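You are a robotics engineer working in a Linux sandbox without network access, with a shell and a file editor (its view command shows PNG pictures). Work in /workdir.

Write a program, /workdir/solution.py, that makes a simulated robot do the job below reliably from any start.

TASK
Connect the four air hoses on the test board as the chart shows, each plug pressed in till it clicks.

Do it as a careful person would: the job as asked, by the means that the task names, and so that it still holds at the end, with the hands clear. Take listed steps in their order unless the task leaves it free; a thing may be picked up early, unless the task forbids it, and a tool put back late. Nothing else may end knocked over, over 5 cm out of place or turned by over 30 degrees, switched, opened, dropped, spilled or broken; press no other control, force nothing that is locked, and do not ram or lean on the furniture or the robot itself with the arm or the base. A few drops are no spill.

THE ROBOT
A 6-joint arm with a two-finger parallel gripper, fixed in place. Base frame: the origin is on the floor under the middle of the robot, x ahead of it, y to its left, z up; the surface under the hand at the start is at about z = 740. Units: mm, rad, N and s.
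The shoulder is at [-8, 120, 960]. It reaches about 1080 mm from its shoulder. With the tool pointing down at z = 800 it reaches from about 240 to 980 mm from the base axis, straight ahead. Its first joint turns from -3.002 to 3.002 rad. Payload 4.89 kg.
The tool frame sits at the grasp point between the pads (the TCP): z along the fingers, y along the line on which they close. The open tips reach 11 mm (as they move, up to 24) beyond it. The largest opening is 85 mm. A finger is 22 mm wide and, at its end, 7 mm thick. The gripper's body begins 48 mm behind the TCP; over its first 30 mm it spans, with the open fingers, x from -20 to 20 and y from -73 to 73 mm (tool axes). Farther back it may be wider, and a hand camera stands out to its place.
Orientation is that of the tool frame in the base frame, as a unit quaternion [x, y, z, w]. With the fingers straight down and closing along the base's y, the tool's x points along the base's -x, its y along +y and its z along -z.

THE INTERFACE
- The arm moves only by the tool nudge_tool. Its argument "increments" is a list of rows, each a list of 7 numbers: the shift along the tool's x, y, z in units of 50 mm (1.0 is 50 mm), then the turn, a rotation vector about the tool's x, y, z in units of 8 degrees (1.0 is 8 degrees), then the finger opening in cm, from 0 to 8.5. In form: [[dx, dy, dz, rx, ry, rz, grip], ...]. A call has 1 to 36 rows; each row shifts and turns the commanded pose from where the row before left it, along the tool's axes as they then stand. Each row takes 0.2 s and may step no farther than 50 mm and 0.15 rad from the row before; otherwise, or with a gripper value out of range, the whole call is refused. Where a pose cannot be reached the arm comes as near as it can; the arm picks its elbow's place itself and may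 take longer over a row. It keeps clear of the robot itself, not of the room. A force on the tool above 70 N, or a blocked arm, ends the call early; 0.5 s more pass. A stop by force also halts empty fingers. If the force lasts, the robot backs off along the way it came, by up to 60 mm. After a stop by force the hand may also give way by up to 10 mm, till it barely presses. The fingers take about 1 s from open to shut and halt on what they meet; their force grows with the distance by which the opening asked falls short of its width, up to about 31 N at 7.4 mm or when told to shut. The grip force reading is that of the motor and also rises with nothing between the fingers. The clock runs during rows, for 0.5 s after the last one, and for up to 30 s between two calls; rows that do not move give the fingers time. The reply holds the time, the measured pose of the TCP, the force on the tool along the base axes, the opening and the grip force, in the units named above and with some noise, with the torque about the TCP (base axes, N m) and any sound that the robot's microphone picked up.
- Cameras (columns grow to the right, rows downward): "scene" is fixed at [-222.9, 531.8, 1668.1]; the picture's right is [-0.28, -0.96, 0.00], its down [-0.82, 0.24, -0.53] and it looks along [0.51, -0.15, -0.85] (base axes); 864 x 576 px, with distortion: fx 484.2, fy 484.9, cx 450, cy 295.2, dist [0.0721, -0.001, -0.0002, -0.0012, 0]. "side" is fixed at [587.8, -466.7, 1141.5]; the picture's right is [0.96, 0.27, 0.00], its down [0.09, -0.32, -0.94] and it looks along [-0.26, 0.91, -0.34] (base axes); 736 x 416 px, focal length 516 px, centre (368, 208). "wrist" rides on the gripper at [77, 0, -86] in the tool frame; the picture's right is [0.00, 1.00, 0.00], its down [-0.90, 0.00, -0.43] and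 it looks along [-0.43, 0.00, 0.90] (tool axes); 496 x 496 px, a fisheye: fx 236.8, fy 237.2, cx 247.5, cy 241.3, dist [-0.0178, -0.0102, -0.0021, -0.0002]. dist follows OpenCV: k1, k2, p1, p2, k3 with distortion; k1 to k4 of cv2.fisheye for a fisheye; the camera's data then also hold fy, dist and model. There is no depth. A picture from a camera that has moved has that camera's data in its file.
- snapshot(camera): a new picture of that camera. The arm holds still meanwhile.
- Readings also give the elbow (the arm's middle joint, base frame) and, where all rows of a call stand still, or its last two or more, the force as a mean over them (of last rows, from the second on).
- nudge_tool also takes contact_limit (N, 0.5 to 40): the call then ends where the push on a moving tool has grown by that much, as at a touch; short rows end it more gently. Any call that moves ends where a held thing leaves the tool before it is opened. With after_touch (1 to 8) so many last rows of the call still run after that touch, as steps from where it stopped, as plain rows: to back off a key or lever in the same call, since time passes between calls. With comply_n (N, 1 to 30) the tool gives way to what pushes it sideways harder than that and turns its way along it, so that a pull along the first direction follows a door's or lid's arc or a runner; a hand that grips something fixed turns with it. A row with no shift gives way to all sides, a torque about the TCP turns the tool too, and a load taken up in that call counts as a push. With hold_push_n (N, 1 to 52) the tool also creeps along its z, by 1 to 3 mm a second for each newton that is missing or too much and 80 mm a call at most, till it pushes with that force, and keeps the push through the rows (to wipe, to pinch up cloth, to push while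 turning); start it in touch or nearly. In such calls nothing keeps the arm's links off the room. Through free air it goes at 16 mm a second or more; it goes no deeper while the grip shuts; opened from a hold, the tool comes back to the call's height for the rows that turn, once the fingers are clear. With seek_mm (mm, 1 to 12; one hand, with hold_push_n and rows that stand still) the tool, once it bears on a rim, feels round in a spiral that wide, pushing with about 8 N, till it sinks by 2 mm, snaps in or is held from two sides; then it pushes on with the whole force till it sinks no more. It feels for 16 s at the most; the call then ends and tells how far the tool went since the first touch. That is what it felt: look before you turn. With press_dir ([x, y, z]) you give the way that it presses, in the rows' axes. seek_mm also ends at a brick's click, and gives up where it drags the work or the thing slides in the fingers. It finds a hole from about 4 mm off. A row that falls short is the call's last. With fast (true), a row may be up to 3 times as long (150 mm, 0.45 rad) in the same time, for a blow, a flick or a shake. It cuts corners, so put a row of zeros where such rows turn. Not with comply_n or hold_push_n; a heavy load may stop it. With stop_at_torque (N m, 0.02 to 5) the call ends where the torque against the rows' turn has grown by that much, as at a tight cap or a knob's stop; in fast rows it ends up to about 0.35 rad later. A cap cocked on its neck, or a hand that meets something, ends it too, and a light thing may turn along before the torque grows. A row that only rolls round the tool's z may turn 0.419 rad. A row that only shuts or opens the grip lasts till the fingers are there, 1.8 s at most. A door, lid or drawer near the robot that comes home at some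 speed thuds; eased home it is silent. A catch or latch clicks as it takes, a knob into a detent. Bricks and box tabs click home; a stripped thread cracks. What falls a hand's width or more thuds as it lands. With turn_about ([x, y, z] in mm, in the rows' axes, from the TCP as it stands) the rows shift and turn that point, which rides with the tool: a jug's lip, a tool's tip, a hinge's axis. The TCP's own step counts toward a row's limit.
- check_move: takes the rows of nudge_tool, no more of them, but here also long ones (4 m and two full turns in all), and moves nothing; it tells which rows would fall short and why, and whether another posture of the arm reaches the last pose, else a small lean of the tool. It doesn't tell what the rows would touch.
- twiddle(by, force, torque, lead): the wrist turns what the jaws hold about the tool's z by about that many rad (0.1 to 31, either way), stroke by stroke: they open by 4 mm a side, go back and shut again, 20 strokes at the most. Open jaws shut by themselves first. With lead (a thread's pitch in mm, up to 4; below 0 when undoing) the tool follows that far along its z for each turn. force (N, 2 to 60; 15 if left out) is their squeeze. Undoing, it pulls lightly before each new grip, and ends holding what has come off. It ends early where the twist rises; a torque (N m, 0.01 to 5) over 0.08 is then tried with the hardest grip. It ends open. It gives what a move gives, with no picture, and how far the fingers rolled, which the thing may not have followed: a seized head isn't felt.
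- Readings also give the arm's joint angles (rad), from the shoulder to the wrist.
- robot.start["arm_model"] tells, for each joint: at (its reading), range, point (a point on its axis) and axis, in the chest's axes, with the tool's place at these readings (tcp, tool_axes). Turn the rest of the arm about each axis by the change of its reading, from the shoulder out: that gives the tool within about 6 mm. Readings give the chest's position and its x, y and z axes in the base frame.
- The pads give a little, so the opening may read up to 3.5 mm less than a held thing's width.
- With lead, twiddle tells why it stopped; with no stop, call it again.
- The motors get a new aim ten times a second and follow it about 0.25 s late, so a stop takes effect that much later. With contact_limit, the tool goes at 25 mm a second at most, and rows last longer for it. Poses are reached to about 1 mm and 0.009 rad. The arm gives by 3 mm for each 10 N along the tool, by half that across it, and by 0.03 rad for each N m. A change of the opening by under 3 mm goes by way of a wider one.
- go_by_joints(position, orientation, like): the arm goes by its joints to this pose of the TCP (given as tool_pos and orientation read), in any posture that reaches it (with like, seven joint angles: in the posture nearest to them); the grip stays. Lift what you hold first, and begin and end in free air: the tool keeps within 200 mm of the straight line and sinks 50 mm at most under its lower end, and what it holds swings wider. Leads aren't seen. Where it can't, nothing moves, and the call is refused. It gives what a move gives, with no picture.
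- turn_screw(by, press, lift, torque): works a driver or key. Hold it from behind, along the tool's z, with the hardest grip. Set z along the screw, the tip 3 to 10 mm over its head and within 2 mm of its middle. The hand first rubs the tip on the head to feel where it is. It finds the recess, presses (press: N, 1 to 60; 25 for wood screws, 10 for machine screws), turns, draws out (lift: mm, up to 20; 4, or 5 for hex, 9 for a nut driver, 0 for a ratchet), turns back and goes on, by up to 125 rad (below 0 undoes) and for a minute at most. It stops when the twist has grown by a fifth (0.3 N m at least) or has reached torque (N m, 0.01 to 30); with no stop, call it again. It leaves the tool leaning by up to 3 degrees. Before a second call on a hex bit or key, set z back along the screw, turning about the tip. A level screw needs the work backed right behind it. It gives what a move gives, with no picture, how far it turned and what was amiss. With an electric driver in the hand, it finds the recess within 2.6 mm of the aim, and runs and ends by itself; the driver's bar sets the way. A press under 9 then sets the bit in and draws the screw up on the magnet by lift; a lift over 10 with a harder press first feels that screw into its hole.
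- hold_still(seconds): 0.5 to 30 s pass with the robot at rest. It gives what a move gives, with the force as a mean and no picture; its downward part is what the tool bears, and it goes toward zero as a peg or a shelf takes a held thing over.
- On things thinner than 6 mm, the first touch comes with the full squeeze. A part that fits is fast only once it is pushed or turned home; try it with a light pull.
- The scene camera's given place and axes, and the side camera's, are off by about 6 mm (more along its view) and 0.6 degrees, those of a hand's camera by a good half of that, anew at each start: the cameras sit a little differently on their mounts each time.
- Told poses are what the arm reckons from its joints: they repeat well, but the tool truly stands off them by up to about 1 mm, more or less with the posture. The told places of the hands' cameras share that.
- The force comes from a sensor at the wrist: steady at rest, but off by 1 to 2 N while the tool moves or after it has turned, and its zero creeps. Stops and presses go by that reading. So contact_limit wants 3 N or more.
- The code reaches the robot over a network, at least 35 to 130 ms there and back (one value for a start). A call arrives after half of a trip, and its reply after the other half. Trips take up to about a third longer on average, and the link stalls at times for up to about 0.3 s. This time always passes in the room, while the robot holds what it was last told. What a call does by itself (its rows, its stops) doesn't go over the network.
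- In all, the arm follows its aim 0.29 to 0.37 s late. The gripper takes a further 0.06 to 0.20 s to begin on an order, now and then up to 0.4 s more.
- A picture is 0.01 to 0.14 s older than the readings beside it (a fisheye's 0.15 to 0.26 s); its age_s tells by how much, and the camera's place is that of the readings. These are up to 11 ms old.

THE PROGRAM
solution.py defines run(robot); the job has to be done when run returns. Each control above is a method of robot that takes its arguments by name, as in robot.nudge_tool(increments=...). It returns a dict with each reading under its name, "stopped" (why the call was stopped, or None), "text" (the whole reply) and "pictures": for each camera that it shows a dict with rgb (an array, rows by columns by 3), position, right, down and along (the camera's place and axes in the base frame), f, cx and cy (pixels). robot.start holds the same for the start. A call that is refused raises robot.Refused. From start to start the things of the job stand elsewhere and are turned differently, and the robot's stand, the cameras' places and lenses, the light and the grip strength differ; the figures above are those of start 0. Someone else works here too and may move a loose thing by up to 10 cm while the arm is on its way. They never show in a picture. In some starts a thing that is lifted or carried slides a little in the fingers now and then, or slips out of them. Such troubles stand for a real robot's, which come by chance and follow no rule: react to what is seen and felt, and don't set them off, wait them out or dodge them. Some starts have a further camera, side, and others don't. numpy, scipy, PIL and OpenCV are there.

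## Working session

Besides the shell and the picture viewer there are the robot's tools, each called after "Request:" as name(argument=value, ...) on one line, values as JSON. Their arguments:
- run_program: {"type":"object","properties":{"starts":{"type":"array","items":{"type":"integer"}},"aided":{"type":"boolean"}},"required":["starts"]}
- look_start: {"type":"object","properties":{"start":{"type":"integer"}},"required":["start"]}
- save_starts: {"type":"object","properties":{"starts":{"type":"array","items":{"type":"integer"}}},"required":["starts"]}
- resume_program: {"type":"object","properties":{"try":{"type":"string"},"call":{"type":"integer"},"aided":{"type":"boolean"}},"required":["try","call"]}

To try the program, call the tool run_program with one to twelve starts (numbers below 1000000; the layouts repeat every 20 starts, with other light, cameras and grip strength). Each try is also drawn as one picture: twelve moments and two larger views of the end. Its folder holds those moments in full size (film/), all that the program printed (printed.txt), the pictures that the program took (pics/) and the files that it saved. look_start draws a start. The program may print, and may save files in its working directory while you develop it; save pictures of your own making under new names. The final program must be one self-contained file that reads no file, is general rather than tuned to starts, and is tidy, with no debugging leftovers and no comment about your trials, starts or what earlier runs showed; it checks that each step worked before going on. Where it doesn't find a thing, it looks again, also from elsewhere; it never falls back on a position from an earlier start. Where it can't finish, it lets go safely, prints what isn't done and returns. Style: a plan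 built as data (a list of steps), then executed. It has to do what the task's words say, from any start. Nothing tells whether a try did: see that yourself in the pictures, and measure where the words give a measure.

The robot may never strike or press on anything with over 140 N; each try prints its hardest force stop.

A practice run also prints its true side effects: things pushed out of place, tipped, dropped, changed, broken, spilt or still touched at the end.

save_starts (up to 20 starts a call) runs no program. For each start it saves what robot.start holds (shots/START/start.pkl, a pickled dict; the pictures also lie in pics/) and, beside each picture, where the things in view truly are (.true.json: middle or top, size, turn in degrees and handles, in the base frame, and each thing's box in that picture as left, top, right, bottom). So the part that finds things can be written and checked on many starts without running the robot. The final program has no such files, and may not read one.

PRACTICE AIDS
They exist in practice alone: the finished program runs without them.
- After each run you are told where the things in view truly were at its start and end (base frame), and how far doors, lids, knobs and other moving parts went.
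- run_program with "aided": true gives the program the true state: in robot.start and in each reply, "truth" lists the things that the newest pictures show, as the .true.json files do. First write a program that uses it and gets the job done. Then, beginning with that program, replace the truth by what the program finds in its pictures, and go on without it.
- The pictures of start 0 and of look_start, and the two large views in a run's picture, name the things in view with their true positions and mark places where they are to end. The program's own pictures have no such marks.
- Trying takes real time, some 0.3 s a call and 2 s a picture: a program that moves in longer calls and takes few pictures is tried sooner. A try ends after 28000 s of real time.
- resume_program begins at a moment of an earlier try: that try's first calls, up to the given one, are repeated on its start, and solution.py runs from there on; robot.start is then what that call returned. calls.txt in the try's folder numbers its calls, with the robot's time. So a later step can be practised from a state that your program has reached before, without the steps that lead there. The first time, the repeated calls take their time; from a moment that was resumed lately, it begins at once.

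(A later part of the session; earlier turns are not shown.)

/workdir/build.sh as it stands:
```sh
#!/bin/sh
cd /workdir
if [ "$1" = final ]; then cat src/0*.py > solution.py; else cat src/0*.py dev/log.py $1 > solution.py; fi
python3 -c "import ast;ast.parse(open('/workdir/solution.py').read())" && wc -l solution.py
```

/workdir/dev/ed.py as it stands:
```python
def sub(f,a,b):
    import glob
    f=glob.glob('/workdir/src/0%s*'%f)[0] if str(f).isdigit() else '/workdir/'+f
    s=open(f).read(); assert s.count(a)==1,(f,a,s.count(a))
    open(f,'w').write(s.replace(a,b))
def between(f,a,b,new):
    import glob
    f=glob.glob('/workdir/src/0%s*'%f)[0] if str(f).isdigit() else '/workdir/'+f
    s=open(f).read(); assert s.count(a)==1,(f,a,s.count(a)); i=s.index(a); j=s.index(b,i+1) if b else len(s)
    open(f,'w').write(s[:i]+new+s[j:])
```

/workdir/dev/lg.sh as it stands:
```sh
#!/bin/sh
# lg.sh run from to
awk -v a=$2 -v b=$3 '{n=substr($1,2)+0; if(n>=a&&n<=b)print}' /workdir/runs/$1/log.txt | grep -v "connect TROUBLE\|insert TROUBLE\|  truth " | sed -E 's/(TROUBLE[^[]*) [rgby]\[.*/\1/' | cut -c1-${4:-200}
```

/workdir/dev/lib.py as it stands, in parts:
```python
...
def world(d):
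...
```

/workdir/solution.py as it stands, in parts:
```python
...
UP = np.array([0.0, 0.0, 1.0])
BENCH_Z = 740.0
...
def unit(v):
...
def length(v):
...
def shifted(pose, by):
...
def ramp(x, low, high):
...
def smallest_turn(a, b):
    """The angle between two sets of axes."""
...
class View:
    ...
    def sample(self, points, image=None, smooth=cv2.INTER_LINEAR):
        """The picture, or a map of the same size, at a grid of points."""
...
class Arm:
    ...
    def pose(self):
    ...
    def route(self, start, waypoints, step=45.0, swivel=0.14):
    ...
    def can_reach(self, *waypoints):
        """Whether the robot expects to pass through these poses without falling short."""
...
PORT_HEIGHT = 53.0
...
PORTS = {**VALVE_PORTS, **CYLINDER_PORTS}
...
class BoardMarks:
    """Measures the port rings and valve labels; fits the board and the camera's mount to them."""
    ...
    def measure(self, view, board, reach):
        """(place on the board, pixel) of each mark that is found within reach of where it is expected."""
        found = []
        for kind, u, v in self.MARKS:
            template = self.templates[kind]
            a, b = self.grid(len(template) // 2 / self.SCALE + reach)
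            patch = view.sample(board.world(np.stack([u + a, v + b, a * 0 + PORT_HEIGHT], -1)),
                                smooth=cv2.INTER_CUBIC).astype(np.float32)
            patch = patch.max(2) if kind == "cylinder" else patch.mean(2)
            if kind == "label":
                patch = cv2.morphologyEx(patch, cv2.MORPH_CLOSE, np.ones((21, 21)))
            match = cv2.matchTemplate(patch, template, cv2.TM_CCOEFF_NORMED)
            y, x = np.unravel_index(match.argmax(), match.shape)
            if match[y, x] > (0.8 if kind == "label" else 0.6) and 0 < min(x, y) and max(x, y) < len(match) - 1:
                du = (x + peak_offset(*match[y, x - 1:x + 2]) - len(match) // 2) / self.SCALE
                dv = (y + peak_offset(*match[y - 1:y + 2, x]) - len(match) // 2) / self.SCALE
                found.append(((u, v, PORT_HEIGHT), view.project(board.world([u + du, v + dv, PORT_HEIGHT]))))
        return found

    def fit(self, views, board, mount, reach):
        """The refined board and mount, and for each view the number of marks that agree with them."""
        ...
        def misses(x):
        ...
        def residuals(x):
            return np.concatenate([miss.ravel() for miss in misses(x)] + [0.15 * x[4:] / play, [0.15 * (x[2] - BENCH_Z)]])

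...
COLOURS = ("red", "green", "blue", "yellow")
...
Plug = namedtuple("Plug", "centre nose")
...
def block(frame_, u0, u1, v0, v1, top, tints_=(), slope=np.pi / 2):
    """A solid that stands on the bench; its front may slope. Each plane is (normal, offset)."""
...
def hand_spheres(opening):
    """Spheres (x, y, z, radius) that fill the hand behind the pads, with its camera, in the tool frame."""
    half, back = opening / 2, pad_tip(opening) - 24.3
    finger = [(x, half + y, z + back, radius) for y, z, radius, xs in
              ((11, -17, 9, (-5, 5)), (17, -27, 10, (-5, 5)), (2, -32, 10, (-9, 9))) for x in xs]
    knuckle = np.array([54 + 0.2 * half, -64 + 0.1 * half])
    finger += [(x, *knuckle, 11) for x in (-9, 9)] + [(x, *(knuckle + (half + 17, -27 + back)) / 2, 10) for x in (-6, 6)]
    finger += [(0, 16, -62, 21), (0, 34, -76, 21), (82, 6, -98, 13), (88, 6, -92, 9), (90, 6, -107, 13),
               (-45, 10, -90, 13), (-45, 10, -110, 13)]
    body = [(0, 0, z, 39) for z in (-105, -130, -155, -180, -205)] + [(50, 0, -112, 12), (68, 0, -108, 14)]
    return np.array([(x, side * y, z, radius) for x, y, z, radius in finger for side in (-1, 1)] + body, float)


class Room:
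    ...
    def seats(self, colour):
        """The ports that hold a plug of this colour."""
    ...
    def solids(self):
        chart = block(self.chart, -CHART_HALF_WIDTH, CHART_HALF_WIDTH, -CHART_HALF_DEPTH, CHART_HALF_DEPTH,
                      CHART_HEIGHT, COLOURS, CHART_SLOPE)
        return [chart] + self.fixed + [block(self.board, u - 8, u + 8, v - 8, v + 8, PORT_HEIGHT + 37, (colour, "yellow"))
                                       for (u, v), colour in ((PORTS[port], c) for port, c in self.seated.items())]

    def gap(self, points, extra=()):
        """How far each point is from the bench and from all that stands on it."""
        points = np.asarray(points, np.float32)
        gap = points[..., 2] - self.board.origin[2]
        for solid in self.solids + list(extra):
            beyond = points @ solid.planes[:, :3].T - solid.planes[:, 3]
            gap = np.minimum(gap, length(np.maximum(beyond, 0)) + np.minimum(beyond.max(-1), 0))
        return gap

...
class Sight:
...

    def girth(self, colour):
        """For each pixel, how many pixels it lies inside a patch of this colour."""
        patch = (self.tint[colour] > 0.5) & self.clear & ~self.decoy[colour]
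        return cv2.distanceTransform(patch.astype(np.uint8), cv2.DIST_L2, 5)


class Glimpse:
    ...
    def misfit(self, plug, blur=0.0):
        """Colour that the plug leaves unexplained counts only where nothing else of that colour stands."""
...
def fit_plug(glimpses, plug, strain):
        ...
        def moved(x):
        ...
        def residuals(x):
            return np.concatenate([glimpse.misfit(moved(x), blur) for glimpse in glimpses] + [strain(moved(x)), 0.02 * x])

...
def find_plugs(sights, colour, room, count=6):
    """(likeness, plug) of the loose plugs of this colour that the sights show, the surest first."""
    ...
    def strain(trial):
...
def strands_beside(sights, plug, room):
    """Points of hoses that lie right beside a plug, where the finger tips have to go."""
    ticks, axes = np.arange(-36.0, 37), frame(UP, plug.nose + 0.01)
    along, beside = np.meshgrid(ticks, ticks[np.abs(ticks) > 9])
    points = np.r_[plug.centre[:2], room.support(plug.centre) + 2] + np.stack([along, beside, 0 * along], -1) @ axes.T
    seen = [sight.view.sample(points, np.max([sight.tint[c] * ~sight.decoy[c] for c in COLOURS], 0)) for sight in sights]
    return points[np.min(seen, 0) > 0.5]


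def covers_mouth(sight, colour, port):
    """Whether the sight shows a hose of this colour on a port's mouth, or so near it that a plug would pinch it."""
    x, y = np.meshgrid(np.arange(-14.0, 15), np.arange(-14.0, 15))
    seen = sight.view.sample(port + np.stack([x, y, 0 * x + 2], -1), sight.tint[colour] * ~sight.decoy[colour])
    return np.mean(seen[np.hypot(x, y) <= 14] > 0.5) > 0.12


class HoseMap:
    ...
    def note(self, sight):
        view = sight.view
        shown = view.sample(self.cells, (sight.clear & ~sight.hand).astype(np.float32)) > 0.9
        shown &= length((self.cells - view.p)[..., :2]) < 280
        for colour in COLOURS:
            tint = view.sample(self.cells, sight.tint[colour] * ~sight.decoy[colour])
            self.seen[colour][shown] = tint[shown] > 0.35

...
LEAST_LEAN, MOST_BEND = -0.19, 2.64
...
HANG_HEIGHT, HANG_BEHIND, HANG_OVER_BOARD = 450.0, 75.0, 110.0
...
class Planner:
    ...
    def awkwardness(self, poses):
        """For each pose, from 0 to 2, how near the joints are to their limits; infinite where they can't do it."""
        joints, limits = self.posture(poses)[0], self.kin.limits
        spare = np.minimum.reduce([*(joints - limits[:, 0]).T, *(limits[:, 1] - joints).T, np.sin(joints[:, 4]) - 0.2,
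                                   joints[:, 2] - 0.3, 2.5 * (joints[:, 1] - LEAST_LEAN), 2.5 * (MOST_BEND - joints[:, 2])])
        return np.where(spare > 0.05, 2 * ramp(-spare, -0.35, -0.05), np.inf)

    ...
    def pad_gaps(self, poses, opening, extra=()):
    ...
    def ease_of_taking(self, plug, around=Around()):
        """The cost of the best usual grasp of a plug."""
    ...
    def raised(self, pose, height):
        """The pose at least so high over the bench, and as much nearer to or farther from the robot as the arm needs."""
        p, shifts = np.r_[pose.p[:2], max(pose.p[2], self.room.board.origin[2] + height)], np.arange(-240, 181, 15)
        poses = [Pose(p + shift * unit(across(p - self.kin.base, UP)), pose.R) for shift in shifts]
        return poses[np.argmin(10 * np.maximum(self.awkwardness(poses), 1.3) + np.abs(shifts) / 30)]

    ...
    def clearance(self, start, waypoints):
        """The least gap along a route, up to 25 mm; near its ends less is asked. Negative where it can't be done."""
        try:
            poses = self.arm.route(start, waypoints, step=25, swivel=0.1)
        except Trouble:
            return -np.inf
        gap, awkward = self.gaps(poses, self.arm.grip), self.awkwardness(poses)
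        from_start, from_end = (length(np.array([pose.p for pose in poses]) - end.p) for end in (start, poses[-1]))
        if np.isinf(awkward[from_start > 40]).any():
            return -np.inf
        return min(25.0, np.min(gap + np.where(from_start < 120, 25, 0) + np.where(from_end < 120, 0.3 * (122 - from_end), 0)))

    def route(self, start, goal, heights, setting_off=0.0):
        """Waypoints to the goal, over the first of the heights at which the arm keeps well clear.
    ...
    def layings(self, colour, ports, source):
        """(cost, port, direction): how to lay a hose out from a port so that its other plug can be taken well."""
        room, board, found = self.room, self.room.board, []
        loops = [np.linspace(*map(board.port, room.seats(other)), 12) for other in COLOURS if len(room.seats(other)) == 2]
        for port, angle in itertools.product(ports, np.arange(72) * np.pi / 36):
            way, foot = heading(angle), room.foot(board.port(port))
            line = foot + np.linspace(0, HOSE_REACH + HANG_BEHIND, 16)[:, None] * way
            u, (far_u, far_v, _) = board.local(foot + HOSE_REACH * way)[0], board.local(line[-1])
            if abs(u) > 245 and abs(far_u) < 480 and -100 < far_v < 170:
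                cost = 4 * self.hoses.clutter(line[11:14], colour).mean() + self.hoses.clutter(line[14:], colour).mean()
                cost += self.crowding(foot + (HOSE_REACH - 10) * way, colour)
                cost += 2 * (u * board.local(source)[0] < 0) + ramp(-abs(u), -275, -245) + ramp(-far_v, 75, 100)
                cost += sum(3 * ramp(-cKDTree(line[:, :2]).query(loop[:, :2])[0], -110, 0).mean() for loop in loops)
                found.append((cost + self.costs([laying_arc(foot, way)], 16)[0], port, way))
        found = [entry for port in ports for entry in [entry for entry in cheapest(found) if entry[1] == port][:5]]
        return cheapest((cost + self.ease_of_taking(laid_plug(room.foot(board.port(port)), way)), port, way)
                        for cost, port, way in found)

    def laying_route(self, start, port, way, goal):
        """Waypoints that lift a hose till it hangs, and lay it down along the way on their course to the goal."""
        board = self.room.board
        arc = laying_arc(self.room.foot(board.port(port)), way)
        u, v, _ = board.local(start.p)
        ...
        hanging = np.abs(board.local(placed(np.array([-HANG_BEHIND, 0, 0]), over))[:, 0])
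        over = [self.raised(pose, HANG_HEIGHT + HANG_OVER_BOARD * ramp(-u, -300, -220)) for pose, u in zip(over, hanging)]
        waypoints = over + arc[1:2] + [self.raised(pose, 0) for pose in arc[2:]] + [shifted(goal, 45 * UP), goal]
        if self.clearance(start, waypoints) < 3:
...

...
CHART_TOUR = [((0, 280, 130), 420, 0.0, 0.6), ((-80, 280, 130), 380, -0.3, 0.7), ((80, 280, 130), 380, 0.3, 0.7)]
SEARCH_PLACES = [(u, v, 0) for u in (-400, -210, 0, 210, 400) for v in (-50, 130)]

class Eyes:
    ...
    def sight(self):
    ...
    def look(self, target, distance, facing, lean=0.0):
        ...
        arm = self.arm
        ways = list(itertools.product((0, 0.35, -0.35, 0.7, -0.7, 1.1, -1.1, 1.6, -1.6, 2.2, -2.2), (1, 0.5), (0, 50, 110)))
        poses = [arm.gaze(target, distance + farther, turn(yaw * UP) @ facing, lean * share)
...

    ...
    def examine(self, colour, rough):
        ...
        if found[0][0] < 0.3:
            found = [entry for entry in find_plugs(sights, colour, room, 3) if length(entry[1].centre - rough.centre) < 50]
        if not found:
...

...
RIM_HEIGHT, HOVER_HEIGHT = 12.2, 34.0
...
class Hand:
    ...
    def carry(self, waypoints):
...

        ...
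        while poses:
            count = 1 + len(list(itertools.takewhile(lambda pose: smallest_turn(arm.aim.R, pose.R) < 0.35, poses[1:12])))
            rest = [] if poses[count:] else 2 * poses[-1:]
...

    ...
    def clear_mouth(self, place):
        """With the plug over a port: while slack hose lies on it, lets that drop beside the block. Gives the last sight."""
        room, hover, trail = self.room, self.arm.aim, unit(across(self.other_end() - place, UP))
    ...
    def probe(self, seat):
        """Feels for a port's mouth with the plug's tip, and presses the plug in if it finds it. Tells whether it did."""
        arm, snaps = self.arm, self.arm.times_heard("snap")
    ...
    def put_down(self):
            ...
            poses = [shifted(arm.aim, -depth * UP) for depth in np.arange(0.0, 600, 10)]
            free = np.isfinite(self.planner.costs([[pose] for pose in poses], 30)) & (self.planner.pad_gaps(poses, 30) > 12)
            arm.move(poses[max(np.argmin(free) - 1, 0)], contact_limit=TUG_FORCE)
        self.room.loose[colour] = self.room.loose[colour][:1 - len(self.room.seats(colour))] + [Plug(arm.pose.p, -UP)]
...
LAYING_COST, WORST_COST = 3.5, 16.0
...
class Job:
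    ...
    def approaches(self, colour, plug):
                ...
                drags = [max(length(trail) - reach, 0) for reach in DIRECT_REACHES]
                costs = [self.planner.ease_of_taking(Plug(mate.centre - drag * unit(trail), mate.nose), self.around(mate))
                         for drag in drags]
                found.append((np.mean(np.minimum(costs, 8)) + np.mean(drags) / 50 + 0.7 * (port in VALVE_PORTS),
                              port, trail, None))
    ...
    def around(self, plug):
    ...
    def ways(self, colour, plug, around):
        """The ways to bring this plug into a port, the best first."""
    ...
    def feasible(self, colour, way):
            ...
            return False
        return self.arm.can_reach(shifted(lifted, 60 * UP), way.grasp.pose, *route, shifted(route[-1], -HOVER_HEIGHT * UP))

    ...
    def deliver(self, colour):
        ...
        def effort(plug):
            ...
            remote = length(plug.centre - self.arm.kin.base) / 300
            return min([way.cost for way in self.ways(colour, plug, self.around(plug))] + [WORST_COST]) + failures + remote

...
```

```bash
cd /workdir && cat > /tmp/e1.py <<'EOF'
exec(open('/workdir/dev/ed.py').read())
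sub(3,'''            return np.concatenate([miss.ravel() for miss in misses(x)] + [0.15 * x[4:] / play, [0.15 * (x[2] - BENCH_Z)]])''',
'''            strain = 0.15 * np.r_[x[4:] / play, x[2] - BENCH_Z]
            return np.concatenate([miss.ravel() for miss in misses(x)] + [strain])''')
sub(5,'''    finger += [(x, *knuckle, 11) for x in (-9, 9)] + [(x, *(knuckle + (half + 17, -27 + back)) / 2, 10) for x in (-6, 6)]''',
'''    finger += [(x, *knuckle, 11) for x in (-9, 9)]
    finger += [(x, *(knuckle + (half + 17, -27 + back)) / 2, 10) for x in (-6, 6)]''')
between(5,'        return [chart] + self.fixed + [block(','    def gap(','''        plugs = [block(self.board, u - 8, u + 8, v - 8, v + 8, PORT_HEIGHT + 37, (self.seated[port], "yellow"))
                 for port, (u, v) in PORTS.items() if port in self.seated]
        return [chart] + self.fixed + plugs

''')
sub(6,'''            return np.concatenate([glimpse.misfit(moved(x), blur) for glimpse in glimpses] + [strain(moved(x)), 0.02 * x])''',
'''            trial = moved(x)
            return np.concatenate([glimpse.misfit(trial, blur) for glimpse in glimpses] + [strain(trial), 0.02 * x])''')
sub(6,'''    seen = [sight.view.sample(points, np.max([sight.tint[c] * ~sight.decoy[c] for c in COLOURS], 0)) for sight in sights]''',
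'''    seen = [sight.view.sample(points, np.max([sight.hose(colour) for colour in COLOURS], 0)) for sight in sights]''')
sub(6,'''    def girth(self, colour):''','''    def hose(self, colour):
        """For each pixel, how surely it shows the hose of this colour or one of its plugs."""
        return self.tint[colour] * ~self.decoy[colour]

    def girth(self, colour):''')
sub(6,'patch = (self.tint[colour] > 0.5) & self.clear & ~self.decoy[colour]','patch = (self.hose(colour) > 0.5) & self.clear')
sub(6,'0 * x + 2], -1), sight.tint[colour] * ~sight.decoy[colour])','0 * x + 2], -1), sight.hose(colour))')
sub(6,'view.sample(self.cells, sight.tint[colour] * ~sight.decoy[colour])','view.sample(self.cells, sight.hose(colour))')
between(7,'        spare = np.minimum.reduce([*(joints - limits','        return np.where(spare > 0.05','''        _, lean, bend, _, tip, _ = joints.T
        spare = np.minimum.reduce([*(joints - limits[:, 0]).T, *(limits[:, 1] - joints).T, np.sin(tip) - 0.2,
                                   bend - 0.3, 2.5 * (lean - LEAST_LEAN), 2.5 * (MOST_BEND - bend)])
''')
sub(7,'''        found = []
        for opening in (34.0, 25.0, 21.0):
            costs = self.costs([[shifted(pose, rise * UP) for rise in (0, 25, 60, 110)] for pose in poses], opening, extra)''',
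'''        found, courses = [], [[shifted(pose, rise * UP) for rise in (0, 25, 60, 110)] for pose in poses]
        for opening in (34.0, 25.0, 21.0):
            costs = self.costs(courses, opening, extra)''')
sub(7,'"""The pose at least so high over the bench, and as much nearer to or farther from the robot as the arm needs."""','"""The pose at least so high over the bench, moved toward or away from the robot as the arm needs."""')
sub(7,'''        return min(25.0, np.min(gap + np.where(from_start < 120, 25, 0) + np.where(from_end < 120, 0.3 * (122 - from_end), 0)))''',
'''        allowance = np.where(from_start < 120, 25, 0) + np.where(from_end < 120, 0.3 * (122 - from_end), 0)
        return min(25.0, np.min(gap + allowance))''')
sub(7,'''        loops = [np.linspace(*map(board.port, room.seats(other)), 12) for other in COLOURS if len(room.seats(other)) == 2]''',
'''        loops = [np.linspace(*map(board.port, seats), 12) for seats in map(room.seats, COLOURS) if len(seats) == 2]''')
sub(7,'''        over = [self.raised(pose, HANG_HEIGHT + HANG_OVER_BOARD * ramp(-u, -300, -220)) for pose, u in zip(over, hanging)]''',
'''        over = list(map(self.raised, over, HANG_HEIGHT + HANG_OVER_BOARD * ramp(-hanging, -300, -220)))''')
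sub(8,'''        ways = list(itertools.product((0, 0.35, -0.35, 0.7, -0.7, 1.1, -1.1, 1.6, -1.6, 2.2, -2.2), (1, 0.5), (0, 50, 110)))''',
'''        ways = list(itertools.product(LOOK_YAWS, (1, 0.5), (0, 50, 110)))''')
sub(8,'''SEARCH_PLACES = ''','''LOOK_YAWS = (0, 0.35, -0.35, 0.7, -0.7, 1.1, -1.1, 1.6, -1.6, 2.2, -2.2)
SEARCH_PLACES = ''')
sub(8,'''            found = [entry for entry in find_plugs(sights, colour, room, 3) if length(entry[1].centre - rough.centre) < 50]''',
'''            found = [(score, plug) for score, plug in find_plugs(sights, colour, room, 3)
                     if length(plug.centre - rough.centre) < 50]''')
sub(9,'''            count = 1 + len(list(itertools.takewhile(lambda pose: smallest_turn(arm.aim.R, pose.R) < 0.35, poses[1:12])))''',
'''            slight = itertools.takewhile(lambda pose: smallest_turn(arm.aim.R, pose.R) < 0.35, poses[1:12])
            count = 1 + len(list(slight))''')
sub(9,'"""With the plug over a port: while slack hose lies on it, lets that drop beside the block. Gives the last sight."""','"""Lets slack hose that lies on the port under the plug drop beside the block. Gives the last sight."""')
sub(9,'''"""Feels for a port's mouth with the plug's tip, and presses the plug in if it finds it. Tells whether it did."""''','''"""Feels for a port's mouth with the plug's tip, and presses the plug in. Tells whether it has entered."""''')
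sub(9,'''            free = np.isfinite(self.planner.costs([[pose] for pose in poses], 30)) & (self.planner.pad_gaps(poses, 30) > 12)''',
'''            free = np.isfinite(self.planner.costs([[pose] for pose in poses], 30))
            free &= self.planner.pad_gaps(poses, 30) > 12''')
between(9,'                costs = [self.planner.ease_of_taking(Plug(mate.centre','                found.append((np.mean(np.minimum','''                dragged = [Plug(mate.centre - drag * unit(trail), mate.nose) for drag in drags]
                costs = [self.planner.ease_of_taking(later, self.around(mate)) for later in dragged]
''')
sub(9,'''        return self.arm.can_reach(shifted(lifted, 60 * UP), way.grasp.pose, *route, shifted(route[-1], -HOVER_HEIGHT * UP))''',
'''        seat = shifted(route[-1], -HOVER_HEIGHT * UP)
        return self.arm.can_reach(shifted(lifted, 60 * UP), way.grasp.pose, *route, seat)''')
sub(9,'''            return min([way.cost for way in self.ways(colour, plug, self.around(plug))] + [WORST_COST]) + failures + remote''',
'''            costs = [way.cost for way in self.ways(colour, plug, self.around(plug))]
            return min(costs + [WORST_COST]) + failures + remote''')
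EOF
python3 /tmp/e1.py; ./build.sh final; awk 'length>120{print NR": "$0}' solution.py; python3 dev/t16.py runs/007_start5 yellow | head -9; python3 - <<'EOF'
import os; os.chdir('/workdir')
exec(open('dev/lib.py').read())
b,vs,white,room,pl=world('runs/021_start22')
print(BoardMarks().fit(vs[:8],b,np.zeros(6),2.5)[0].values,b.values)
EOF
./build.sh && rm -rf dev/src_025 && cp -r src dev/src_025
```

```text
1760 solution.py
[395.73 282.55 739.35  -0.79] base [ -37.3  -437.22  220.65] {'red': [(array([-370.,  -15.,    7.]), -103), (array([-422.,    8.,    7.]), -110)], 'green': [(array([263.,  30.,   7.]), -117), (array([331.,  17.,   7.]), -114)], 'blue': [(array([363., -48.,   8.]), -81), (array([422., -40.,   8.]), -83)], 'yellow': [(array([-305.,   -0.,    7.]), -69), (array([-245.,   17.,    7.]), -72)]}
plug [-304.92   -0.25    6.77]
  appr 7.2 B [-325.  -52.]
  appr 8.0 B [-329.   26.]
  appr 8.4 PUSH OUT [-416.  -30.]
  appr 8.7 PUSH OUT [-400.  -51.]
   7.9 B [-325.  -52.] lean 50 facing 175 ok
   7.9 B [-325.  -52.] lean 50 facing 165 ok
   8.0 B [-325.  -52.] lean 55 facing 175 ok
[395.84 353.29 738.93  -0.79] [395.84 353.29 738.93  -0.79]
1856 solution.py
```

Request:
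run_program(starts=[20,23,30,31,33,37,38,39,42,45,49,54])

```text
start 20: the program ran to its end; ended at 1002 s after 468 calls; force stops 0; side effects: none; picture: runs/025_start20/film.png
truly, at the start (base frame, mm): blue air hose middle [681.0, 184.0, 743.0]; blue plug middle [571.0, 129.0, 747.0], turned -49.0 degrees; blue plug middle [610.0, 83.0, 747.0], turned -49.0 degrees; yellow air hose middle [109.0, 581.0, 743.0]; yellow plug middle [22.0, 494.0, 747.0], turned -31.0 degrees; yellow plug middle [73.0, 463.0, 747.0], turned -31.0 degrees; red air hose middle [3.0, 692.0, 743.0]; red plug middle [-59.0, 585.0, 747.0], turned -16.0 degrees; red plug middle [-1.0, 569.0, 747.0], turned -16.0 degrees; green air hose middle [527.0, 168.0, 743.0]; green plug middle [422.0, 104.0, 747.0], turned -45.0 degrees; green plug middle [464.0, 62.0, 747.0], turned -45.0 degrees; seal plate middle [738.0, -136.0, 756.0], turned -45.0 degrees; valve body middle [831.0, -31.0, 752.0], turned -48.0 degrees
truly, at the end (base frame, mm): blue air hose middle [292.0, 464.0, 818.0]; blue plug middle [373.0, 507.0, 803.0], turned 31.0 degrees; blue plug middle [262.0, 417.0, 804.0], turned -21.0 degrees; yellow air hose middle [244.0, 482.0, 837.0]; yellow plug middle [306.0, 574.0, 804.0], turned 101.0 degrees; yellow plug middle [304.0, 375.0, 803.0], turned 150.0 degrees; red air hose middle [458.0, 296.0, 835.0]; red plug middle [546.0, 333.0, 804.0], turned -120.0 degrees; red plug middle [347.0, 332.0, 803.0], turned 29.0 degrees; green air hose middle [429.0, 381.0, 813.0]; green plug middle [389.0, 290.0, 803.0], turned -140.0 degrees; green plug middle [479.0, 401.0, 803.0], turned 139.0 degrees; hose chart middle [541.0, 622.0, 873.0], turned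 -53.0 degrees
All four hoses are connected.

start 23: the program ran to its end; ended at 1590 s after 763 calls; force stops 0; side effects: none; picture: runs/025_start23/film.png
truly, at the start (base frame, mm): blue air hose middle [807.0, 107.0, 743.0]; blue plug middle [683.0, 115.0, 747.0], turned -79.0 degrees; blue plug middle [694.0, 56.0, 747.0], turned -79.0 degrees; yellow air hose middle [212.0, 563.0, 743.0]; yellow plug middle [101.0, 509.0, 747.0], turned -50.0 degrees; yellow plug middle [139.0, 463.0, 747.0], turned -50.0 degrees; red air hose middle [164.0, 779.0, 743.0]; red plug middle [65.0, 706.0, 747.0], turned -40.0 degrees; red plug middle [111.0, 667.0, 747.0], turned -40.0 degrees; green air hose middle [525.0, 168.0, 743.0]; green plug middle [413.0, 182.0, 747.0], turned -26.0 degrees; green plug middle [466.0, 156.0, 747.0], turned -26.0 degrees; seal tin middle [-124.0, 781.0, 750.0], turned -35.0 degrees; coil carton middle [-49.0, 841.0, 755.0], turned -50.0 degrees
truly, at the end (base frame, mm): blue air hose middle [357.0, 521.0, 847.0]; blue plug middle [332.0, 417.0, 803.0], turned -139.0 degrees; blue plug middle [444.0, 507.0, 804.0], turned 30.0 degrees; yellow air hose middle [332.0, 478.0, 838.0]; yellow plug middle [376.0, 574.0, 803.0], turned 90.0 degrees; yellow plug middle [375.0, 375.0, 803.0], turned 130.0 degrees; red air hose middle [523.0, 286.0, 811.0]; red plug middle [616.0, 333.0, 803.0], turned 150.0 degrees; red plug middle [417.0, 332.0, 804.0], turned 30.0 degrees; green air hose middle [506.0, 398.0, 803.0]; green plug middle [460.0, 290.0, 803.0], turned 14.0 degrees; green plug middle [550.0, 400.0, 803.0], turned 58.0 degrees; hose chart middle [719.0, 516.0, 873.0], turned -53.0 degrees
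connect['green', 2]: the fingers cannot get at the green plug
connect['green', 2]: the fingers cannot get at the green plug
connect['green', 2]: the fingers cannot get at the green plug
connect['green', 2]: the fingers cannot get at the green plug
All four hoses are connected.

start 30: the program ran to its end; ended at 1014 s after 501 calls; force stops 0; side effects: none; picture: runs/025_start30/film.png
truly, at the start (base frame, mm): blue air hose middle [749.0, -47.0, 743.0]; blue plug middle [626.0, -53.0, 747.0], turned -73.0 degrees; blue plug middle [643.0, -110.0, 747.0], turned -73.0 degrees; yellow air hose middle [240.0, 465.0, 743.0]; yellow plug middle [126.0, 434.0, 747.0], turned -68.0 degrees; yellow plug middle [148.0, 378.0, 747.0], turned -68.0 degrees; red air hose middle [186.0, 594.0, 743.0]; red plug middle [63.0, 584.0, 747.0], turned -71.0 degrees; red plug middle [83.0, 527.0, 747.0], turned -71.0 degrees; green air hose middle [695.0, 46.0, 743.0]; green plug middle [572.0, 62.0, 747.0], turned -83.0 degrees; green plug middle [579.0, 2.0, 747.0], turned -83.0 degrees
truly, at the end (base frame, mm): blue air hose middle [393.0, 341.0, 827.0]; blue plug middle [443.0, 436.0, 803.0], turned 60.0 degrees; blue plug middle [332.0, 347.0, 803.0], turned -39.0 degrees; yellow air hose middle [321.0, 414.0, 818.0]; yellow plug middle [375.0, 304.0, 804.0], turned -40.0 degrees; yellow plug middle [376.0, 503.0, 804.0], turned 91.0 degrees; red air hose middle [511.0, 261.0, 815.0]; red plug middle [617.0, 263.0, 804.0], turned 111.0 degrees; red plug middle [417.0, 262.0, 804.0], turned 70.0 degrees; green air hose middle [468.0, 312.0, 819.0]; green plug middle [550.0, 330.0, 804.0], turned 5.0 degrees; green plug middle [460.0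, 219.0, 804.0], turned -114.0 degrees; hose chart middle [724.0, 436.0, 873.0], turned -60.0 degrees
All four hoses are connected.

start 31: the program ran to its end; ended at 1412 s after 679 calls; force stops 0; side effects: none; picture: runs/025_start31/film.png
truly, at the start (base frame, mm): blue air hose middle [853.0, 134.0, 743.0]; blue plug middle [746.0, 72.0, 747.0], turned -46.0 degrees; blue plug middle [788.0, 29.0, 747.0], turned -46.0 degrees; yellow air hose middle [360.0, 582.0, 744.0]; yellow plug middle [248.0, 542.0, 747.0], turned -64.0 degrees; yellow plug middle [274.0, 488.0, 747.0], turned -64.0 degrees; red air hose middle [261.0, 605.0, 743.0]; red plug middle [139.0, 617.0, 747.0], turned -82.0 degrees; red plug middle [147.0, 558.0, 747.0], turned -82.0 degrees; green air hose middle [789.0, 265.0, 743.0]; green plug middle [671.0, 228.0, 747.0], turned -58.0 degrees; green plug middle [702.0, 177.0, 747.0], turned -58.0 degrees
truly, at the end (base frame, mm): blue air hose middle [470.0, 504.0, 808.0]; blue plug middle [549.0, 542.0, 803.0], turned 40.0 degrees; blue plug middle [438.0, 452.0, 803.0], turned 0.0 degrees; yellow air hose middle [535.0, 516.0, 823.0]; yellow plug middle [482.0, 610.0, 803.0], turned 149.0 degrees; yellow plug middle [481.0, 410.0, 803.0], turned -2.0 degrees; red air hose middle [622.0, 426.0, 841.0]; red plug middle [722.0, 369.0, 803.0], turned 6.0 degrees; red plug middle [524.0, 367.0, 804.0], turned 69.0 degrees; green air hose middle [575.0, 391.0, 829.0]; green plug middle [566.0, 325.0, 803.0], turned -105.0 degrees; green plug middle [655.0, 436.0, 803.0], turned 171.0 degrees
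connect['green', 2]: the fingers cannot get at the green plug
All four hoses are connected.

start 33: the program ran to its end; ended at 1069 s after 470 calls; force stops 0; side effects: none; picture: runs/025_start33/film.png
truly, at the start (base frame, mm): blue air hose middle [695.0, 127.0, 744.0]; blue plug middle [607.0, 43.0, 747.0], turned -36.0 degrees; blue plug middle [656.0, 8.0, 747.0], turned -30.0 degrees; yellow air hose middle [182.0, 552.0, 743.0]; yellow plug middle [67.0, 508.0, 747.0], turned -55.0 degrees; yellow plug middle [101.0, 458.0, 747.0], turned -55.0 degrees; red air hose middle [54.0, 610.0, 743.0]; red plug middle [-69.0, 617.0, 747.0], turned -79.0 degrees; red plug middle [-58.0, 558.0, 747.0], turned -79.0 degrees; green air hose middle [678.0, 210.0, 744.0]; green plug middle [556.0, 190.0, 747.0], turned -67.0 degrees; green plug middle [581.0, 134.0, 747.0], turned -64.0 degrees; hose chart middle [608.0, 609.0, 873.0], turned -42.0 degrees
truly, at the end (base frame, mm): blue air hose middle [290.0, 471.0, 807.0]; blue plug middle [373.0, 507.0, 803.0], turned 29.0 degrees; blue plug middle [261.0, 417.0, 804.0], turned -19.0 degrees; yellow air hose middle [354.0, 477.0, 823.0]; yellow plug middle [305.0, 574.0, 803.0], turned 141.0 degrees; yellow plug middle [304.0, 375.0, 803.0], turned 30.0 degrees; red air hose middle [451.0, 313.0, 809.0]; red plug middle [546.0, 334.0, 804.0], turned 102.0 degrees; red plug middle [346.0, 332.0, 804.0], turned 42.0 degrees; green air hose middle [472.0, 318.0, 808.0]; green plug middle [479.0, 401.0, 804.0], turned -150.0 degrees; green plug middle [389.0, 290.0, 804.0], turned 80.0 degrees; hose chart middle [608.0, 609.0, 873.0], turned -42.0 degrees
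All four hoses are connected.

start 37: the program ran to its end; ended at 986 s after 490 calls; force stops 0; side effects: none; picture: runs/025_start37/film.png
truly, at the start (base frame, mm): blue air hose middle [735.0, 215.0, 746.0]; blue plug middle [677.0, 106.0, 747.0], turned -21.0 degrees; blue plug middle [733.0, 92.0, 747.0], turned -11.0 degrees; yellow air hose middle [311.0, 496.0, 759.0]; yellow plug middle [200.0, 486.0, 747.0], turned -81.0 degrees; yellow plug middle [209.0, 427.0, 747.0], turned -81.0 degrees; red air hose middle [251.0, 664.0, 743.0]; red plug middle [130.0, 643.0, 747.0], turned -66.0 degrees; red plug middle [154.0, 588.0, 747.0], turned -66.0 degrees; green air hose middle [684.0, 191.0, 744.0]; green plug middle [562.0, 174.0, 747.0], turned -68.0 degrees; green plug middle [583.0, 118.0, 747.0], turned -68.0 degrees
truly, at the end (base frame, mm): blue air hose middle [391.0, 510.0, 810.0]; blue plug middle [479.0, 542.0, 804.0], turned 55.0 degrees; blue plug middle [367.0, 452.0, 804.0], turned 17.0 degrees; yellow air hose middle [372.0, 526.0, 808.0]; yellow plug middle [410.0, 410.0, 804.0], turned -70.0 degrees; yellow plug middle [411.0, 609.0, 803.0], turned 92.0 degrees; red air hose middle [553.0, 424.0, 838.0]; red plug middle [652.0, 369.0, 803.0], turned 1.0 degrees; red plug middle [452.0, 368.0, 803.0], turned 31.0 degrees; green air hose middle [586.0, 351.0, 811.0]; green plug middle [585.0, 436.0, 804.0], turned -150.0 degrees; green plug middle [495.0, 325.0, 804.0], turned 40.0 degrees
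All four hoses are connected.

start 38: the program ran to its end; ended at 1009 s after 480 calls; force stops 0; side effects: none; picture: runs/025_start38/film.png
truly, at the start (base frame, mm): blue air hose middle [772.0, 75.0, 743.0]; blue plug middle [651.0, 52.0, 747.0], turned -65.0 degrees; blue plug middle [676.0, -3.0, 747.0], turned -65.0 degrees; yellow air hose middle [272.0, 582.0, 743.0]; yellow plug middle [153.0, 550.0, 747.0], turned -61.0 degrees; yellow plug middle [182.0, 497.0, 747.0], turned -61.0 degrees; red air hose middle [163.0, 636.0, 743.0]; red plug middle [40.0, 626.0, 747.0], turned -71.0 degrees; red plug middle [60.0, 569.0, 747.0], turned -71.0 degrees; green air hose middle [561.0, 181.0, 743.0]; green plug middle [439.0, 188.0, 747.0], turned -47.0 degrees; green plug middle [479.0, 144.0, 747.0], turned -47.0 degrees; seal plate middle [808.0, -136.0, 756.0], turned -45.0 degrees; seal plate middle [852.0, -180.0, 756.0], turned -45.0 degrees; seal rest middle [852.0, -180.0, 747.0], turned -45.0 degrees; valve body middle [902.0, -31.0, 752.0], turned -48.0 degrees
truly, at the end (base frame, mm): blue air hose middle [408.0, 422.0, 819.0]; blue plug middle [443.0, 507.0, 804.0], turned 31.0 degrees; blue plug middle [332.0, 417.0, 803.0], turned -79.0 degrees; yellow air hose middle [321.0, 493.0, 822.0]; yellow plug middle [375.0, 375.0, 804.0], turned -49.0 degrees; yellow plug middle [376.0, 574.0, 804.0], turned 70.0 degrees; red air hose middle [528.0, 311.0, 812.0]; red plug middle [617.0, 334.0, 803.0], turned 151.0 degrees; red plug middle [417.0, 332.0, 804.0], turned 39.0 degrees; green air hose middle [490.0, 380.0, 802.0]; green plug middle [460.0, 290.0, 803.0], turned -2.0 degrees; green plug middle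 [549.0, 401.0, 804.0], turned -150.0 degrees; hose chart middle [708.0, 569.0, 873.0], turned -43.0 degrees
All four hoses are connected.

start 39: the program ran to its end; ended at 1093 s after 522 calls; force stops 0; side effects: none; picture: runs/025_start39/film.png
truly, at the start (base frame, mm): blue air hose middle [774.0, 174.0, 743.0]; blue plug middle [700.0, 76.0, 747.0], turned -23.0 degrees; blue plug middle [756.0, 53.0, 747.0], turned -23.0 degrees; yellow air hose middle [273.0, 734.0, 743.0]; yellow plug middle [210.0, 628.0, 747.0], turned -17.0 degrees; yellow plug middle [268.0, 611.0, 747.0], turned -17.0 degrees; red air hose middle [179.0, 620.0, 743.0]; red plug middle [78.0, 549.0, 747.0], turned -41.0 degrees; red plug middle [123.0, 510.0, 747.0], turned -41.0 degrees; green air hose middle [614.0, 234.0, 743.0]; green plug middle [522.0, 147.0, 747.0], turned -23.0 degrees; green plug middle [577.0, 123.0, 747.0], turned -23.0 degrees
truly, at the end (base frame, mm): blue air hose middle [389.0, 499.0, 818.0]; blue plug middle [479.0, 542.0, 804.0], turned 59.0 degrees; blue plug middle [367.0, 452.0, 803.0], turned 1.0 degrees; yellow air hose middle [379.0, 515.0, 805.0]; yellow plug middle [410.0, 410.0, 803.0], turned -2.0 degrees; yellow plug middle [412.0, 610.0, 803.0], turned -87.0 degrees; red air hose middle [552.0, 426.0, 848.0]; red plug middle [652.0, 369.0, 803.0], turned -1.0 degrees; red plug middle [452.0, 368.0, 803.0], turned 20.0 degrees; green air hose middle [514.0, 420.0, 807.0]; green plug middle [495.0, 325.0, 803.0], turned -120.0 degrees; green plug middle [585.0, 436.0, 803.0], turned 138.0 degrees; hose chart middle [648.0, 674.0, 873.0], turned -51.0 degrees
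connect['yellow', 1]: the yellow plug has slipped out of the fingers
All four hoses are connected.

start 42: the program ran to its end; ended at 1093 s after 542 calls; force stops 0; side effects: none; picture: runs/025_start42/film.png
truly, at the start (base frame, mm): blue air hose middle [652.0, 72.0, 743.0]; blue plug middle [544.0, 13.0, 747.0], turned -47.0 degrees; blue plug middle [584.0, -31.0, 747.0], turned -47.0 degrees; yellow air hose middle [217.0, 479.0, 743.0]; yellow plug middle [173.0, 392.0, 747.0], turned -41.0 degrees; yellow plug middle [219.0, 353.0, 747.0], turned -41.0 degrees; red air hose middle [212.0, 652.0, 743.0]; red plug middle [97.0, 607.0, 747.0], turned -54.0 degrees; red plug middle [132.0, 558.0, 747.0], turned -54.0 degrees; green air hose middle [566.0, 181.0, 743.0]; green plug middle [469.0, 102.0, 747.0], turned -35.0 degrees; green plug middle [519.0, 68.0, 747.0], turned -35.0 degrees; hose chart middle [678.0, 584.0, 873.0], turned -54.0 degrees
truly, at the end (base frame, mm): blue air hose middle [366.0, 482.0, 810.0]; blue plug middle [443.0, 507.0, 804.0], turned 14.0 degrees; blue plug middle [332.0, 417.0, 803.0], turned -6.0 degrees; yellow air hose middle [410.0, 471.0, 822.0]; yellow plug middle [375.0, 375.0, 804.0], turned 55.0 degrees; yellow plug middle [376.0, 574.0, 804.0], turned -104.0 degrees; red air hose middle [527.0, 321.0, 811.0]; red plug middle [617.0, 334.0, 804.0], turned 112.0 degrees; red plug middle [417.0, 332.0, 803.0], turned 40.0 degrees; green air hose middle [499.0, 382.0, 812.0]; green plug middle [460.0, 290.0, 803.0], turned -150.0 degrees; green plug middle [550.0, 401.0, 803.0], turned 120.0 degrees; hose chart middle [678.0, 584.0, 873.0], turned -54.0 degrees
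connect['yellow', 2]: the yellow plug has moved
connect['green', 2]: the green plug has slipped out of the fingers
All four hoses are connected.

start 45: the program ran to its end; ended at 1034 s after 473 calls; force stops 0; side effects: none; picture: runs/025_start45/film.png
truly, at the start (base frame, mm): blue air hose middle [713.0, 68.0, 743.0]; blue plug middle [617.0, -10.0, 747.0], turned -36.0 degrees; blue plug middle [665.0, -46.0, 747.0], turned -37.0 degrees; yellow air hose middle [257.0, 590.0, 745.0]; yellow plug middle [179.0, 496.0, 747.0], turned -24.0 degrees; yellow plug middle [233.0, 466.0, 747.0], turned -28.0 degrees; red air hose middle [219.0, 610.0, 743.0]; red plug middle [100.0, 586.0, 747.0], turned -65.0 degrees; red plug middle [121.0, 532.0, 747.0], turned -58.0 degrees; green air hose middle [731.0, 133.0, 744.0]; green plug middle [600.0, 117.0, 747.0], turned -72.0 degrees; green plug middle [640.0, 60.0, 747.0], turned -69.0 degrees; seal plate middle [808.0, -207.0, 756.0], turned -45.0 degrees; valve body middle [902.0, -102.0, 752.0], turned -48.0 degrees
truly, at the end (base frame, mm): blue air hose middle [379.0, 365.0, 826.0]; blue plug middle [443.0, 436.0, 803.0], turned 30.0 degrees; blue plug middle [333.0, 346.0, 804.0], turned -40.0 degrees; yellow air hose middle [426.0, 405.0, 821.0]; yellow plug middle [376.0, 504.0, 804.0], turned 132.0 degrees; yellow plug middle [375.0, 304.0, 803.0], turned 39.0 degrees; red air hose middle [519.0, 242.0, 809.0]; red plug middle [617.0, 263.0, 803.0], turned 91.0 degrees; red plug middle [417.0, 262.0, 804.0], turned 39.0 degrees; green air hose middle [547.0, 246.0, 807.0]; green plug middle [549.0, 330.0, 803.0], turned -151.0 degrees; green plug middle [460.0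, 219.0, 803.0], turned 60.0 degrees; hose chart middle [591.0, 620.0, 873.0], turned -39.0 degrees
All four hoses are connected.

start 49: the program ran to its end; ended at 1260 s after 579 calls; force stops 0; side effects: none; picture: runs/025_start49/film.png
truly, at the start (base frame, mm): blue air hose middle [719.0, 198.0, 743.0]; blue plug middle [596.0, 196.0, 747.0], turned -75.0 degrees; blue plug middle [612.0, 138.0, 747.0], turned -75.0 degrees; yellow air hose middle [195.0, 566.0, 748.0]; yellow plug middle [130.0, 472.0, 747.0], turned -33.0 degrees; yellow plug middle [180.0, 439.0, 747.0], turned -33.0 degrees; red air hose middle [243.0, 702.0, 743.0]; red plug middle [123.0, 689.0, 747.0], turned -74.0 degrees; red plug middle [140.0, 631.0, 747.0], turned -74.0 degrees; green air hose middle [610.0, 246.0, 743.0]; green plug middle [496.0, 215.0, 747.0], turned -68.0 degrees; green plug middle [518.0, 160.0, 747.0], turned -68.0 degrees; hose chart middle [554.0, 669.0, 873.0], turned -50.0 degrees
truly, at the end (base frame, mm): blue air hose middle [323.0, 569.0, 814.0]; blue plug middle [372.0, 578.0, 803.0], turned 127.0 degrees; blue plug middle [262.0, 488.0, 803.0], turned 39.0 degrees; yellow air hose middle [240.0, 559.0, 836.0]; yellow plug middle [304.0, 446.0, 803.0], turned -21.0 degrees; yellow plug middle [305.0, 645.0, 803.0], turned 71.0 degrees; red air hose middle [451.0, 457.0, 817.0]; red plug middle [347.0, 403.0, 803.0], turned -97.0 degrees; red plug middle [546.0, 404.0, 804.0], turned 129.0 degrees; green air hose middle [490.0, 380.0, 826.0]; green plug middle [479.0, 472.0, 804.0], turned -149.0 degrees; green plug middle [389.0, 361.0, 803.0], turned -29.0 degrees; hose chart middle [554.0, 669.0, 873.0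], turned -50.0 degrees
connect['red', 2]: the fingers cannot get at the red plug
All four hoses are connected.

start 54: the program ran to its end; ended at 1007 s after 470 calls; force stops 0; side effects: none; picture: runs/025_start54/film.png
truly, at the start (base frame, mm): blue air hose middle [753.0, 75.0, 743.0]; blue plug middle [638.0, 30.0, 747.0], turned -54.0 degrees; blue plug middle [673.0, -19.0, 747.0], turned -54.0 degrees; yellow air hose middle [171.0, 594.0, 744.0]; yellow plug middle [110.0, 487.0, 747.0], turned -15.0 degrees; yellow plug middle [168.0, 470.0, 747.0], turned -17.0 degrees; red air hose middle [176.0, 593.0, 745.0]; red plug middle [51.0, 607.0, 747.0], turned -82.0 degrees; red plug middle [64.0, 547.0, 747.0], turned -84.0 degrees; green air hose middle [545.0, 111.0, 743.0]; green plug middle [421.0, 110.0, 747.0], turned -76.0 degrees; green plug middle [436.0, 52.0, 747.0], turned -76.0 degrees
truly, at the end (base frame, mm): blue air hose middle [323.0, 425.0, 817.0]; blue plug middle [408.0, 472.0, 803.0], turned 30.0 degrees; blue plug middle [297.0, 382.0, 804.0], turned -28.0 degrees; yellow air hose middle [390.0, 440.0, 821.0]; yellow plug middle [341.0, 539.0, 803.0], turned 133.0 degrees; yellow plug middle [339.0, 339.0, 804.0], turned 40.0 degrees; red air hose middle [492.0, 283.0, 809.0]; red plug middle [581.0, 298.0, 804.0], turned 131.0 degrees; red plug middle [382.0, 297.0, 804.0], turned 41.0 degrees; green air hose middle [518.0, 280.0, 813.0]; green plug middle [424.0, 255.0, 803.0], turned -149.0 degrees; green plug middle [514.0, 366.0, 804.0], turned -109.0 degrees; hose chart middle [631.0, 499.0, 873.0], turned -43.0 degrees
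All four hoses are connected.
```

```bash
cd /workdir && python3 dev/sum.py 025 | grep -v '^$' | cut -c1-900; wc -l solution.py; diff -r src dev/src_025 && echo same
```

```text
025_start20 t996 | y:OUT | y:B | g:D | g:OPEN | r:C~ | r:SHUT | b:IN~ | b:A | OUT:2.5 B:3.0 
025_start23 t1585 | y:OUT | y:B | g:OPEN~ <deliver@198 fingers cannot get at green plug> OVER@201 {unplug pop@209} | g:OPEN~ <deliver@252 fingers cannot get at green plug> OVER@255 {unplug pop@266} | g:OPEN~ <deliver@306 fingers cannot get at green plug> | r:C~ | r:SHUT rim*6 | b:IN~ | b:A | OUT:2.5 B:4.0 <deliver@645 fingers cannot get at green plug> OVER@648 {unplug pop@659} | g:D~ | g:OPEN | OUT:3.0 B:4.0 
025_start30 t1008 | y:OUT | y:B | g:D | g:OPEN | r:C~ rim*1 | r:SHUT | b:IN~ rim*3 | b:A | OUT:3.0 
025_start31 t1406 | y:B~ | y:OUT | g:OPEN <deliver@195 fingers cannot get at green plug> OVER@198 {unplug pop@209} | g:OPEN~ | g:D | r:C~ {press press   [45.  -1.5 83.5] F [ 0.8  0.7 26.1] 14.3@414} {press press   [42.4 -1.3 84.6] F [ 0.2  2.2 25.4] 13.9@440} rim*5 | r:SHUT | b:IN~ rim*3 | b:A |  
025_start33 t1063 | y:B~ | y:OUT ax3.0 | g:OPEN~ | g:D | r:C~ | r:SHUT | b:IN~ | b:A {mouth mouth covered@428} | B:3.0 OUT:2.5 
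025_start37 t981 o16.8 | y:OUT | y:B | g:OPEN~ | g:D | r:C~ rim*1 | r:SHUT | b:IN~ o15.5 | b:A |  
025_start38 t1003 | y:OUT | y:B | g:OPEN~ | g:D | r:C~ | r:SHUT | b:IN~ | b:A | OUT:3.0 OPEN:2.5 
025_start39 t1087 {carry carry stopped in row 3: the held thing left th  [-333.3   @40} <carry@40 yellow plug has slipped out of fingers> o16.5 | y:B~ o16.5 | y:OUT | g:D | g:OPEN | r:C~ rim*1 | r:SHUT | b:IN~ | b:A {mouth mouth covered@474} {mouth mouth covered@478} | OPEN:2.5 
025_start42 t1088 | y:B <confirm@91 yellow plug has moved> | y:OUT ax2.3 | g:D | g:OPEN {carry thud@231} <carry@231 green plug has slipped out of fingers> | g:OPEN | r:C~ | r:SHUT | b:IN~ rim*1 | b:A | OUT:2.5 
025_start45 t1028 | y:B~ | y:OUT | g:OPEN~ | g:D | r:C~ | r:SHUT | b:IN~ | b:A | B:2.5 OUT:3.0 SHUT:-3.0 
025_start49 t1254 | y:OUT~ ax2.1 rim*2 o14.4 | y:B | g:OPEN~ | g:D | r:C~ <deliver@336 fingers cannot get at red plug> OVER@339 {unplug pop@349} | r:C~ | r:SHUT | b:A~ | b:IN |  
025_start54 t1001 | y:B~ | y:OUT | g:D | g:OPEN | r:C~ | r:SHUT | b:IN~ | b:A {mouth mouth covered@427} | OUT:3.0 
1856 solution.py
same
```

```bash
cd /workdir && dev/lg.sh 025_start23 140 470 230 | grep -v 'press\|lower\|carry ->\|confirm\|held:\|take ->'
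```

```text
[140 t274]     examine -> [Plug([ 132.3 -107.     7. ] -71° p0.0), Around(1 plugs, 0 strands)] 
[142 t274]     feasible -> True cost 8.9 CLAMP OPEN
[142 t274]     take green Plug([ 132.3 -107.     7. ] -71° p0.0) Grasp(lean 40 open 34 cost 4.2 head -71)
[150 t292]     plug_in green CLAMP OPEN -14° -34°
[188 t386]   connect -> None 
[188 t386]   connect green 2
[191 t392]     search -> [Plug([216.3 -11.2   9.2] -79° p-3.5)] crossed 0 
[198 t408]     examine -> [Plug([215.6 -10.7   8.2] -79° p-3.2), Around(1 plugs, 8 strands)] 
[198 t408]    deliver TROUBLE the fingers cannot get at the green plug
[201 t411]   connect green 2
[201 t411]    start_over green
[201 t411]     unplug CLAMP OPEN
[209 t429]     ! unplug  pop [ 58.7 134.6 117.7] F [ 0.1  0.  -0.5] 14.0
[209 t429]     unplug -> 25° 
[209 t429]     plug_in green CLAMP OPEN -24° -34°
[242 t521]    start_over -> None 
[245 t527]     search -> [Plug([208.9   8.    8.7] -83° p-4.4)] crossed 0 
[252 t544]     examine -> [Plug([209.3   8.3   9.1] -82° p-2.3), Around(1 plugs, 14 strands)] 
[252 t544]    deliver TROUBLE the fingers cannot get at the green plug
[255 t548]   connect green 2
[255 t548]    start_over green
[255 t548]     unplug CLAMP OPEN
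[266 t569]     ! unplug  pop [ 58.  133.9 117.1] F [ 0.3 -0.4 -0.5] 14.4
[266 t569]     unplug -> 25° 
[266 t569]     plug_in green CLAMP OPEN -24° -34°
[296 t658]    start_over -> None 
[299 t664]     search -> [Plug([208.6  48.7   8.4] -89° p-7.2)] crossed 0 
[306 t680]     examine -> [Plug([209.   48.9   8.7] -88° p-4.0), Around(1 plugs, 5 strands)] 
[306 t680]    deliver TROUBLE the fingers cannot get at the green plug
[309 t684]   connect red 1
[312 t691]     search -> [Plug([-482.9   16.8    8.2] -84° p4.2), Plug([-423.7   23.4    9.9] -83° p-13.4)] crossed 0 
[319 t709]     examine -> [Plug([-423.5   22.9    7. ] -84° p0.0), Around(1 plugs, 0 strands)] 
[321 t709]     feasible -> True cost 6.2 C
[321 t709]     take red Plug([-423.5   22.9    7. ] -84° p0.0) Grasp(lean 45 open 34 cost 0.0 head -84)
[331 t729]     plug_in red C 165° -169°
[364 t810]   connect -> None 
[364 t810]   connect red 2
[367 t815]     search -> [Plug([-240.5  -54.3    8.6] -155° p-1.7)] crossed 0 
[373 t828]     examine -> [Plug([-240.1  -53.5   10.4] -157° p-15.9), Around(0 plugs, 0 strands)] 
[375 t828]     feasible -> True cost 1.4 CLAMP SHUT
[375 t828]     take red Plug([-240.1  -53.5   10.4] -157° p-15.9) Grasp(lean 60 open 34 cost 0.0 head -158)
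[389 t852]     plug_in red CLAMP SHUT -74° None
```

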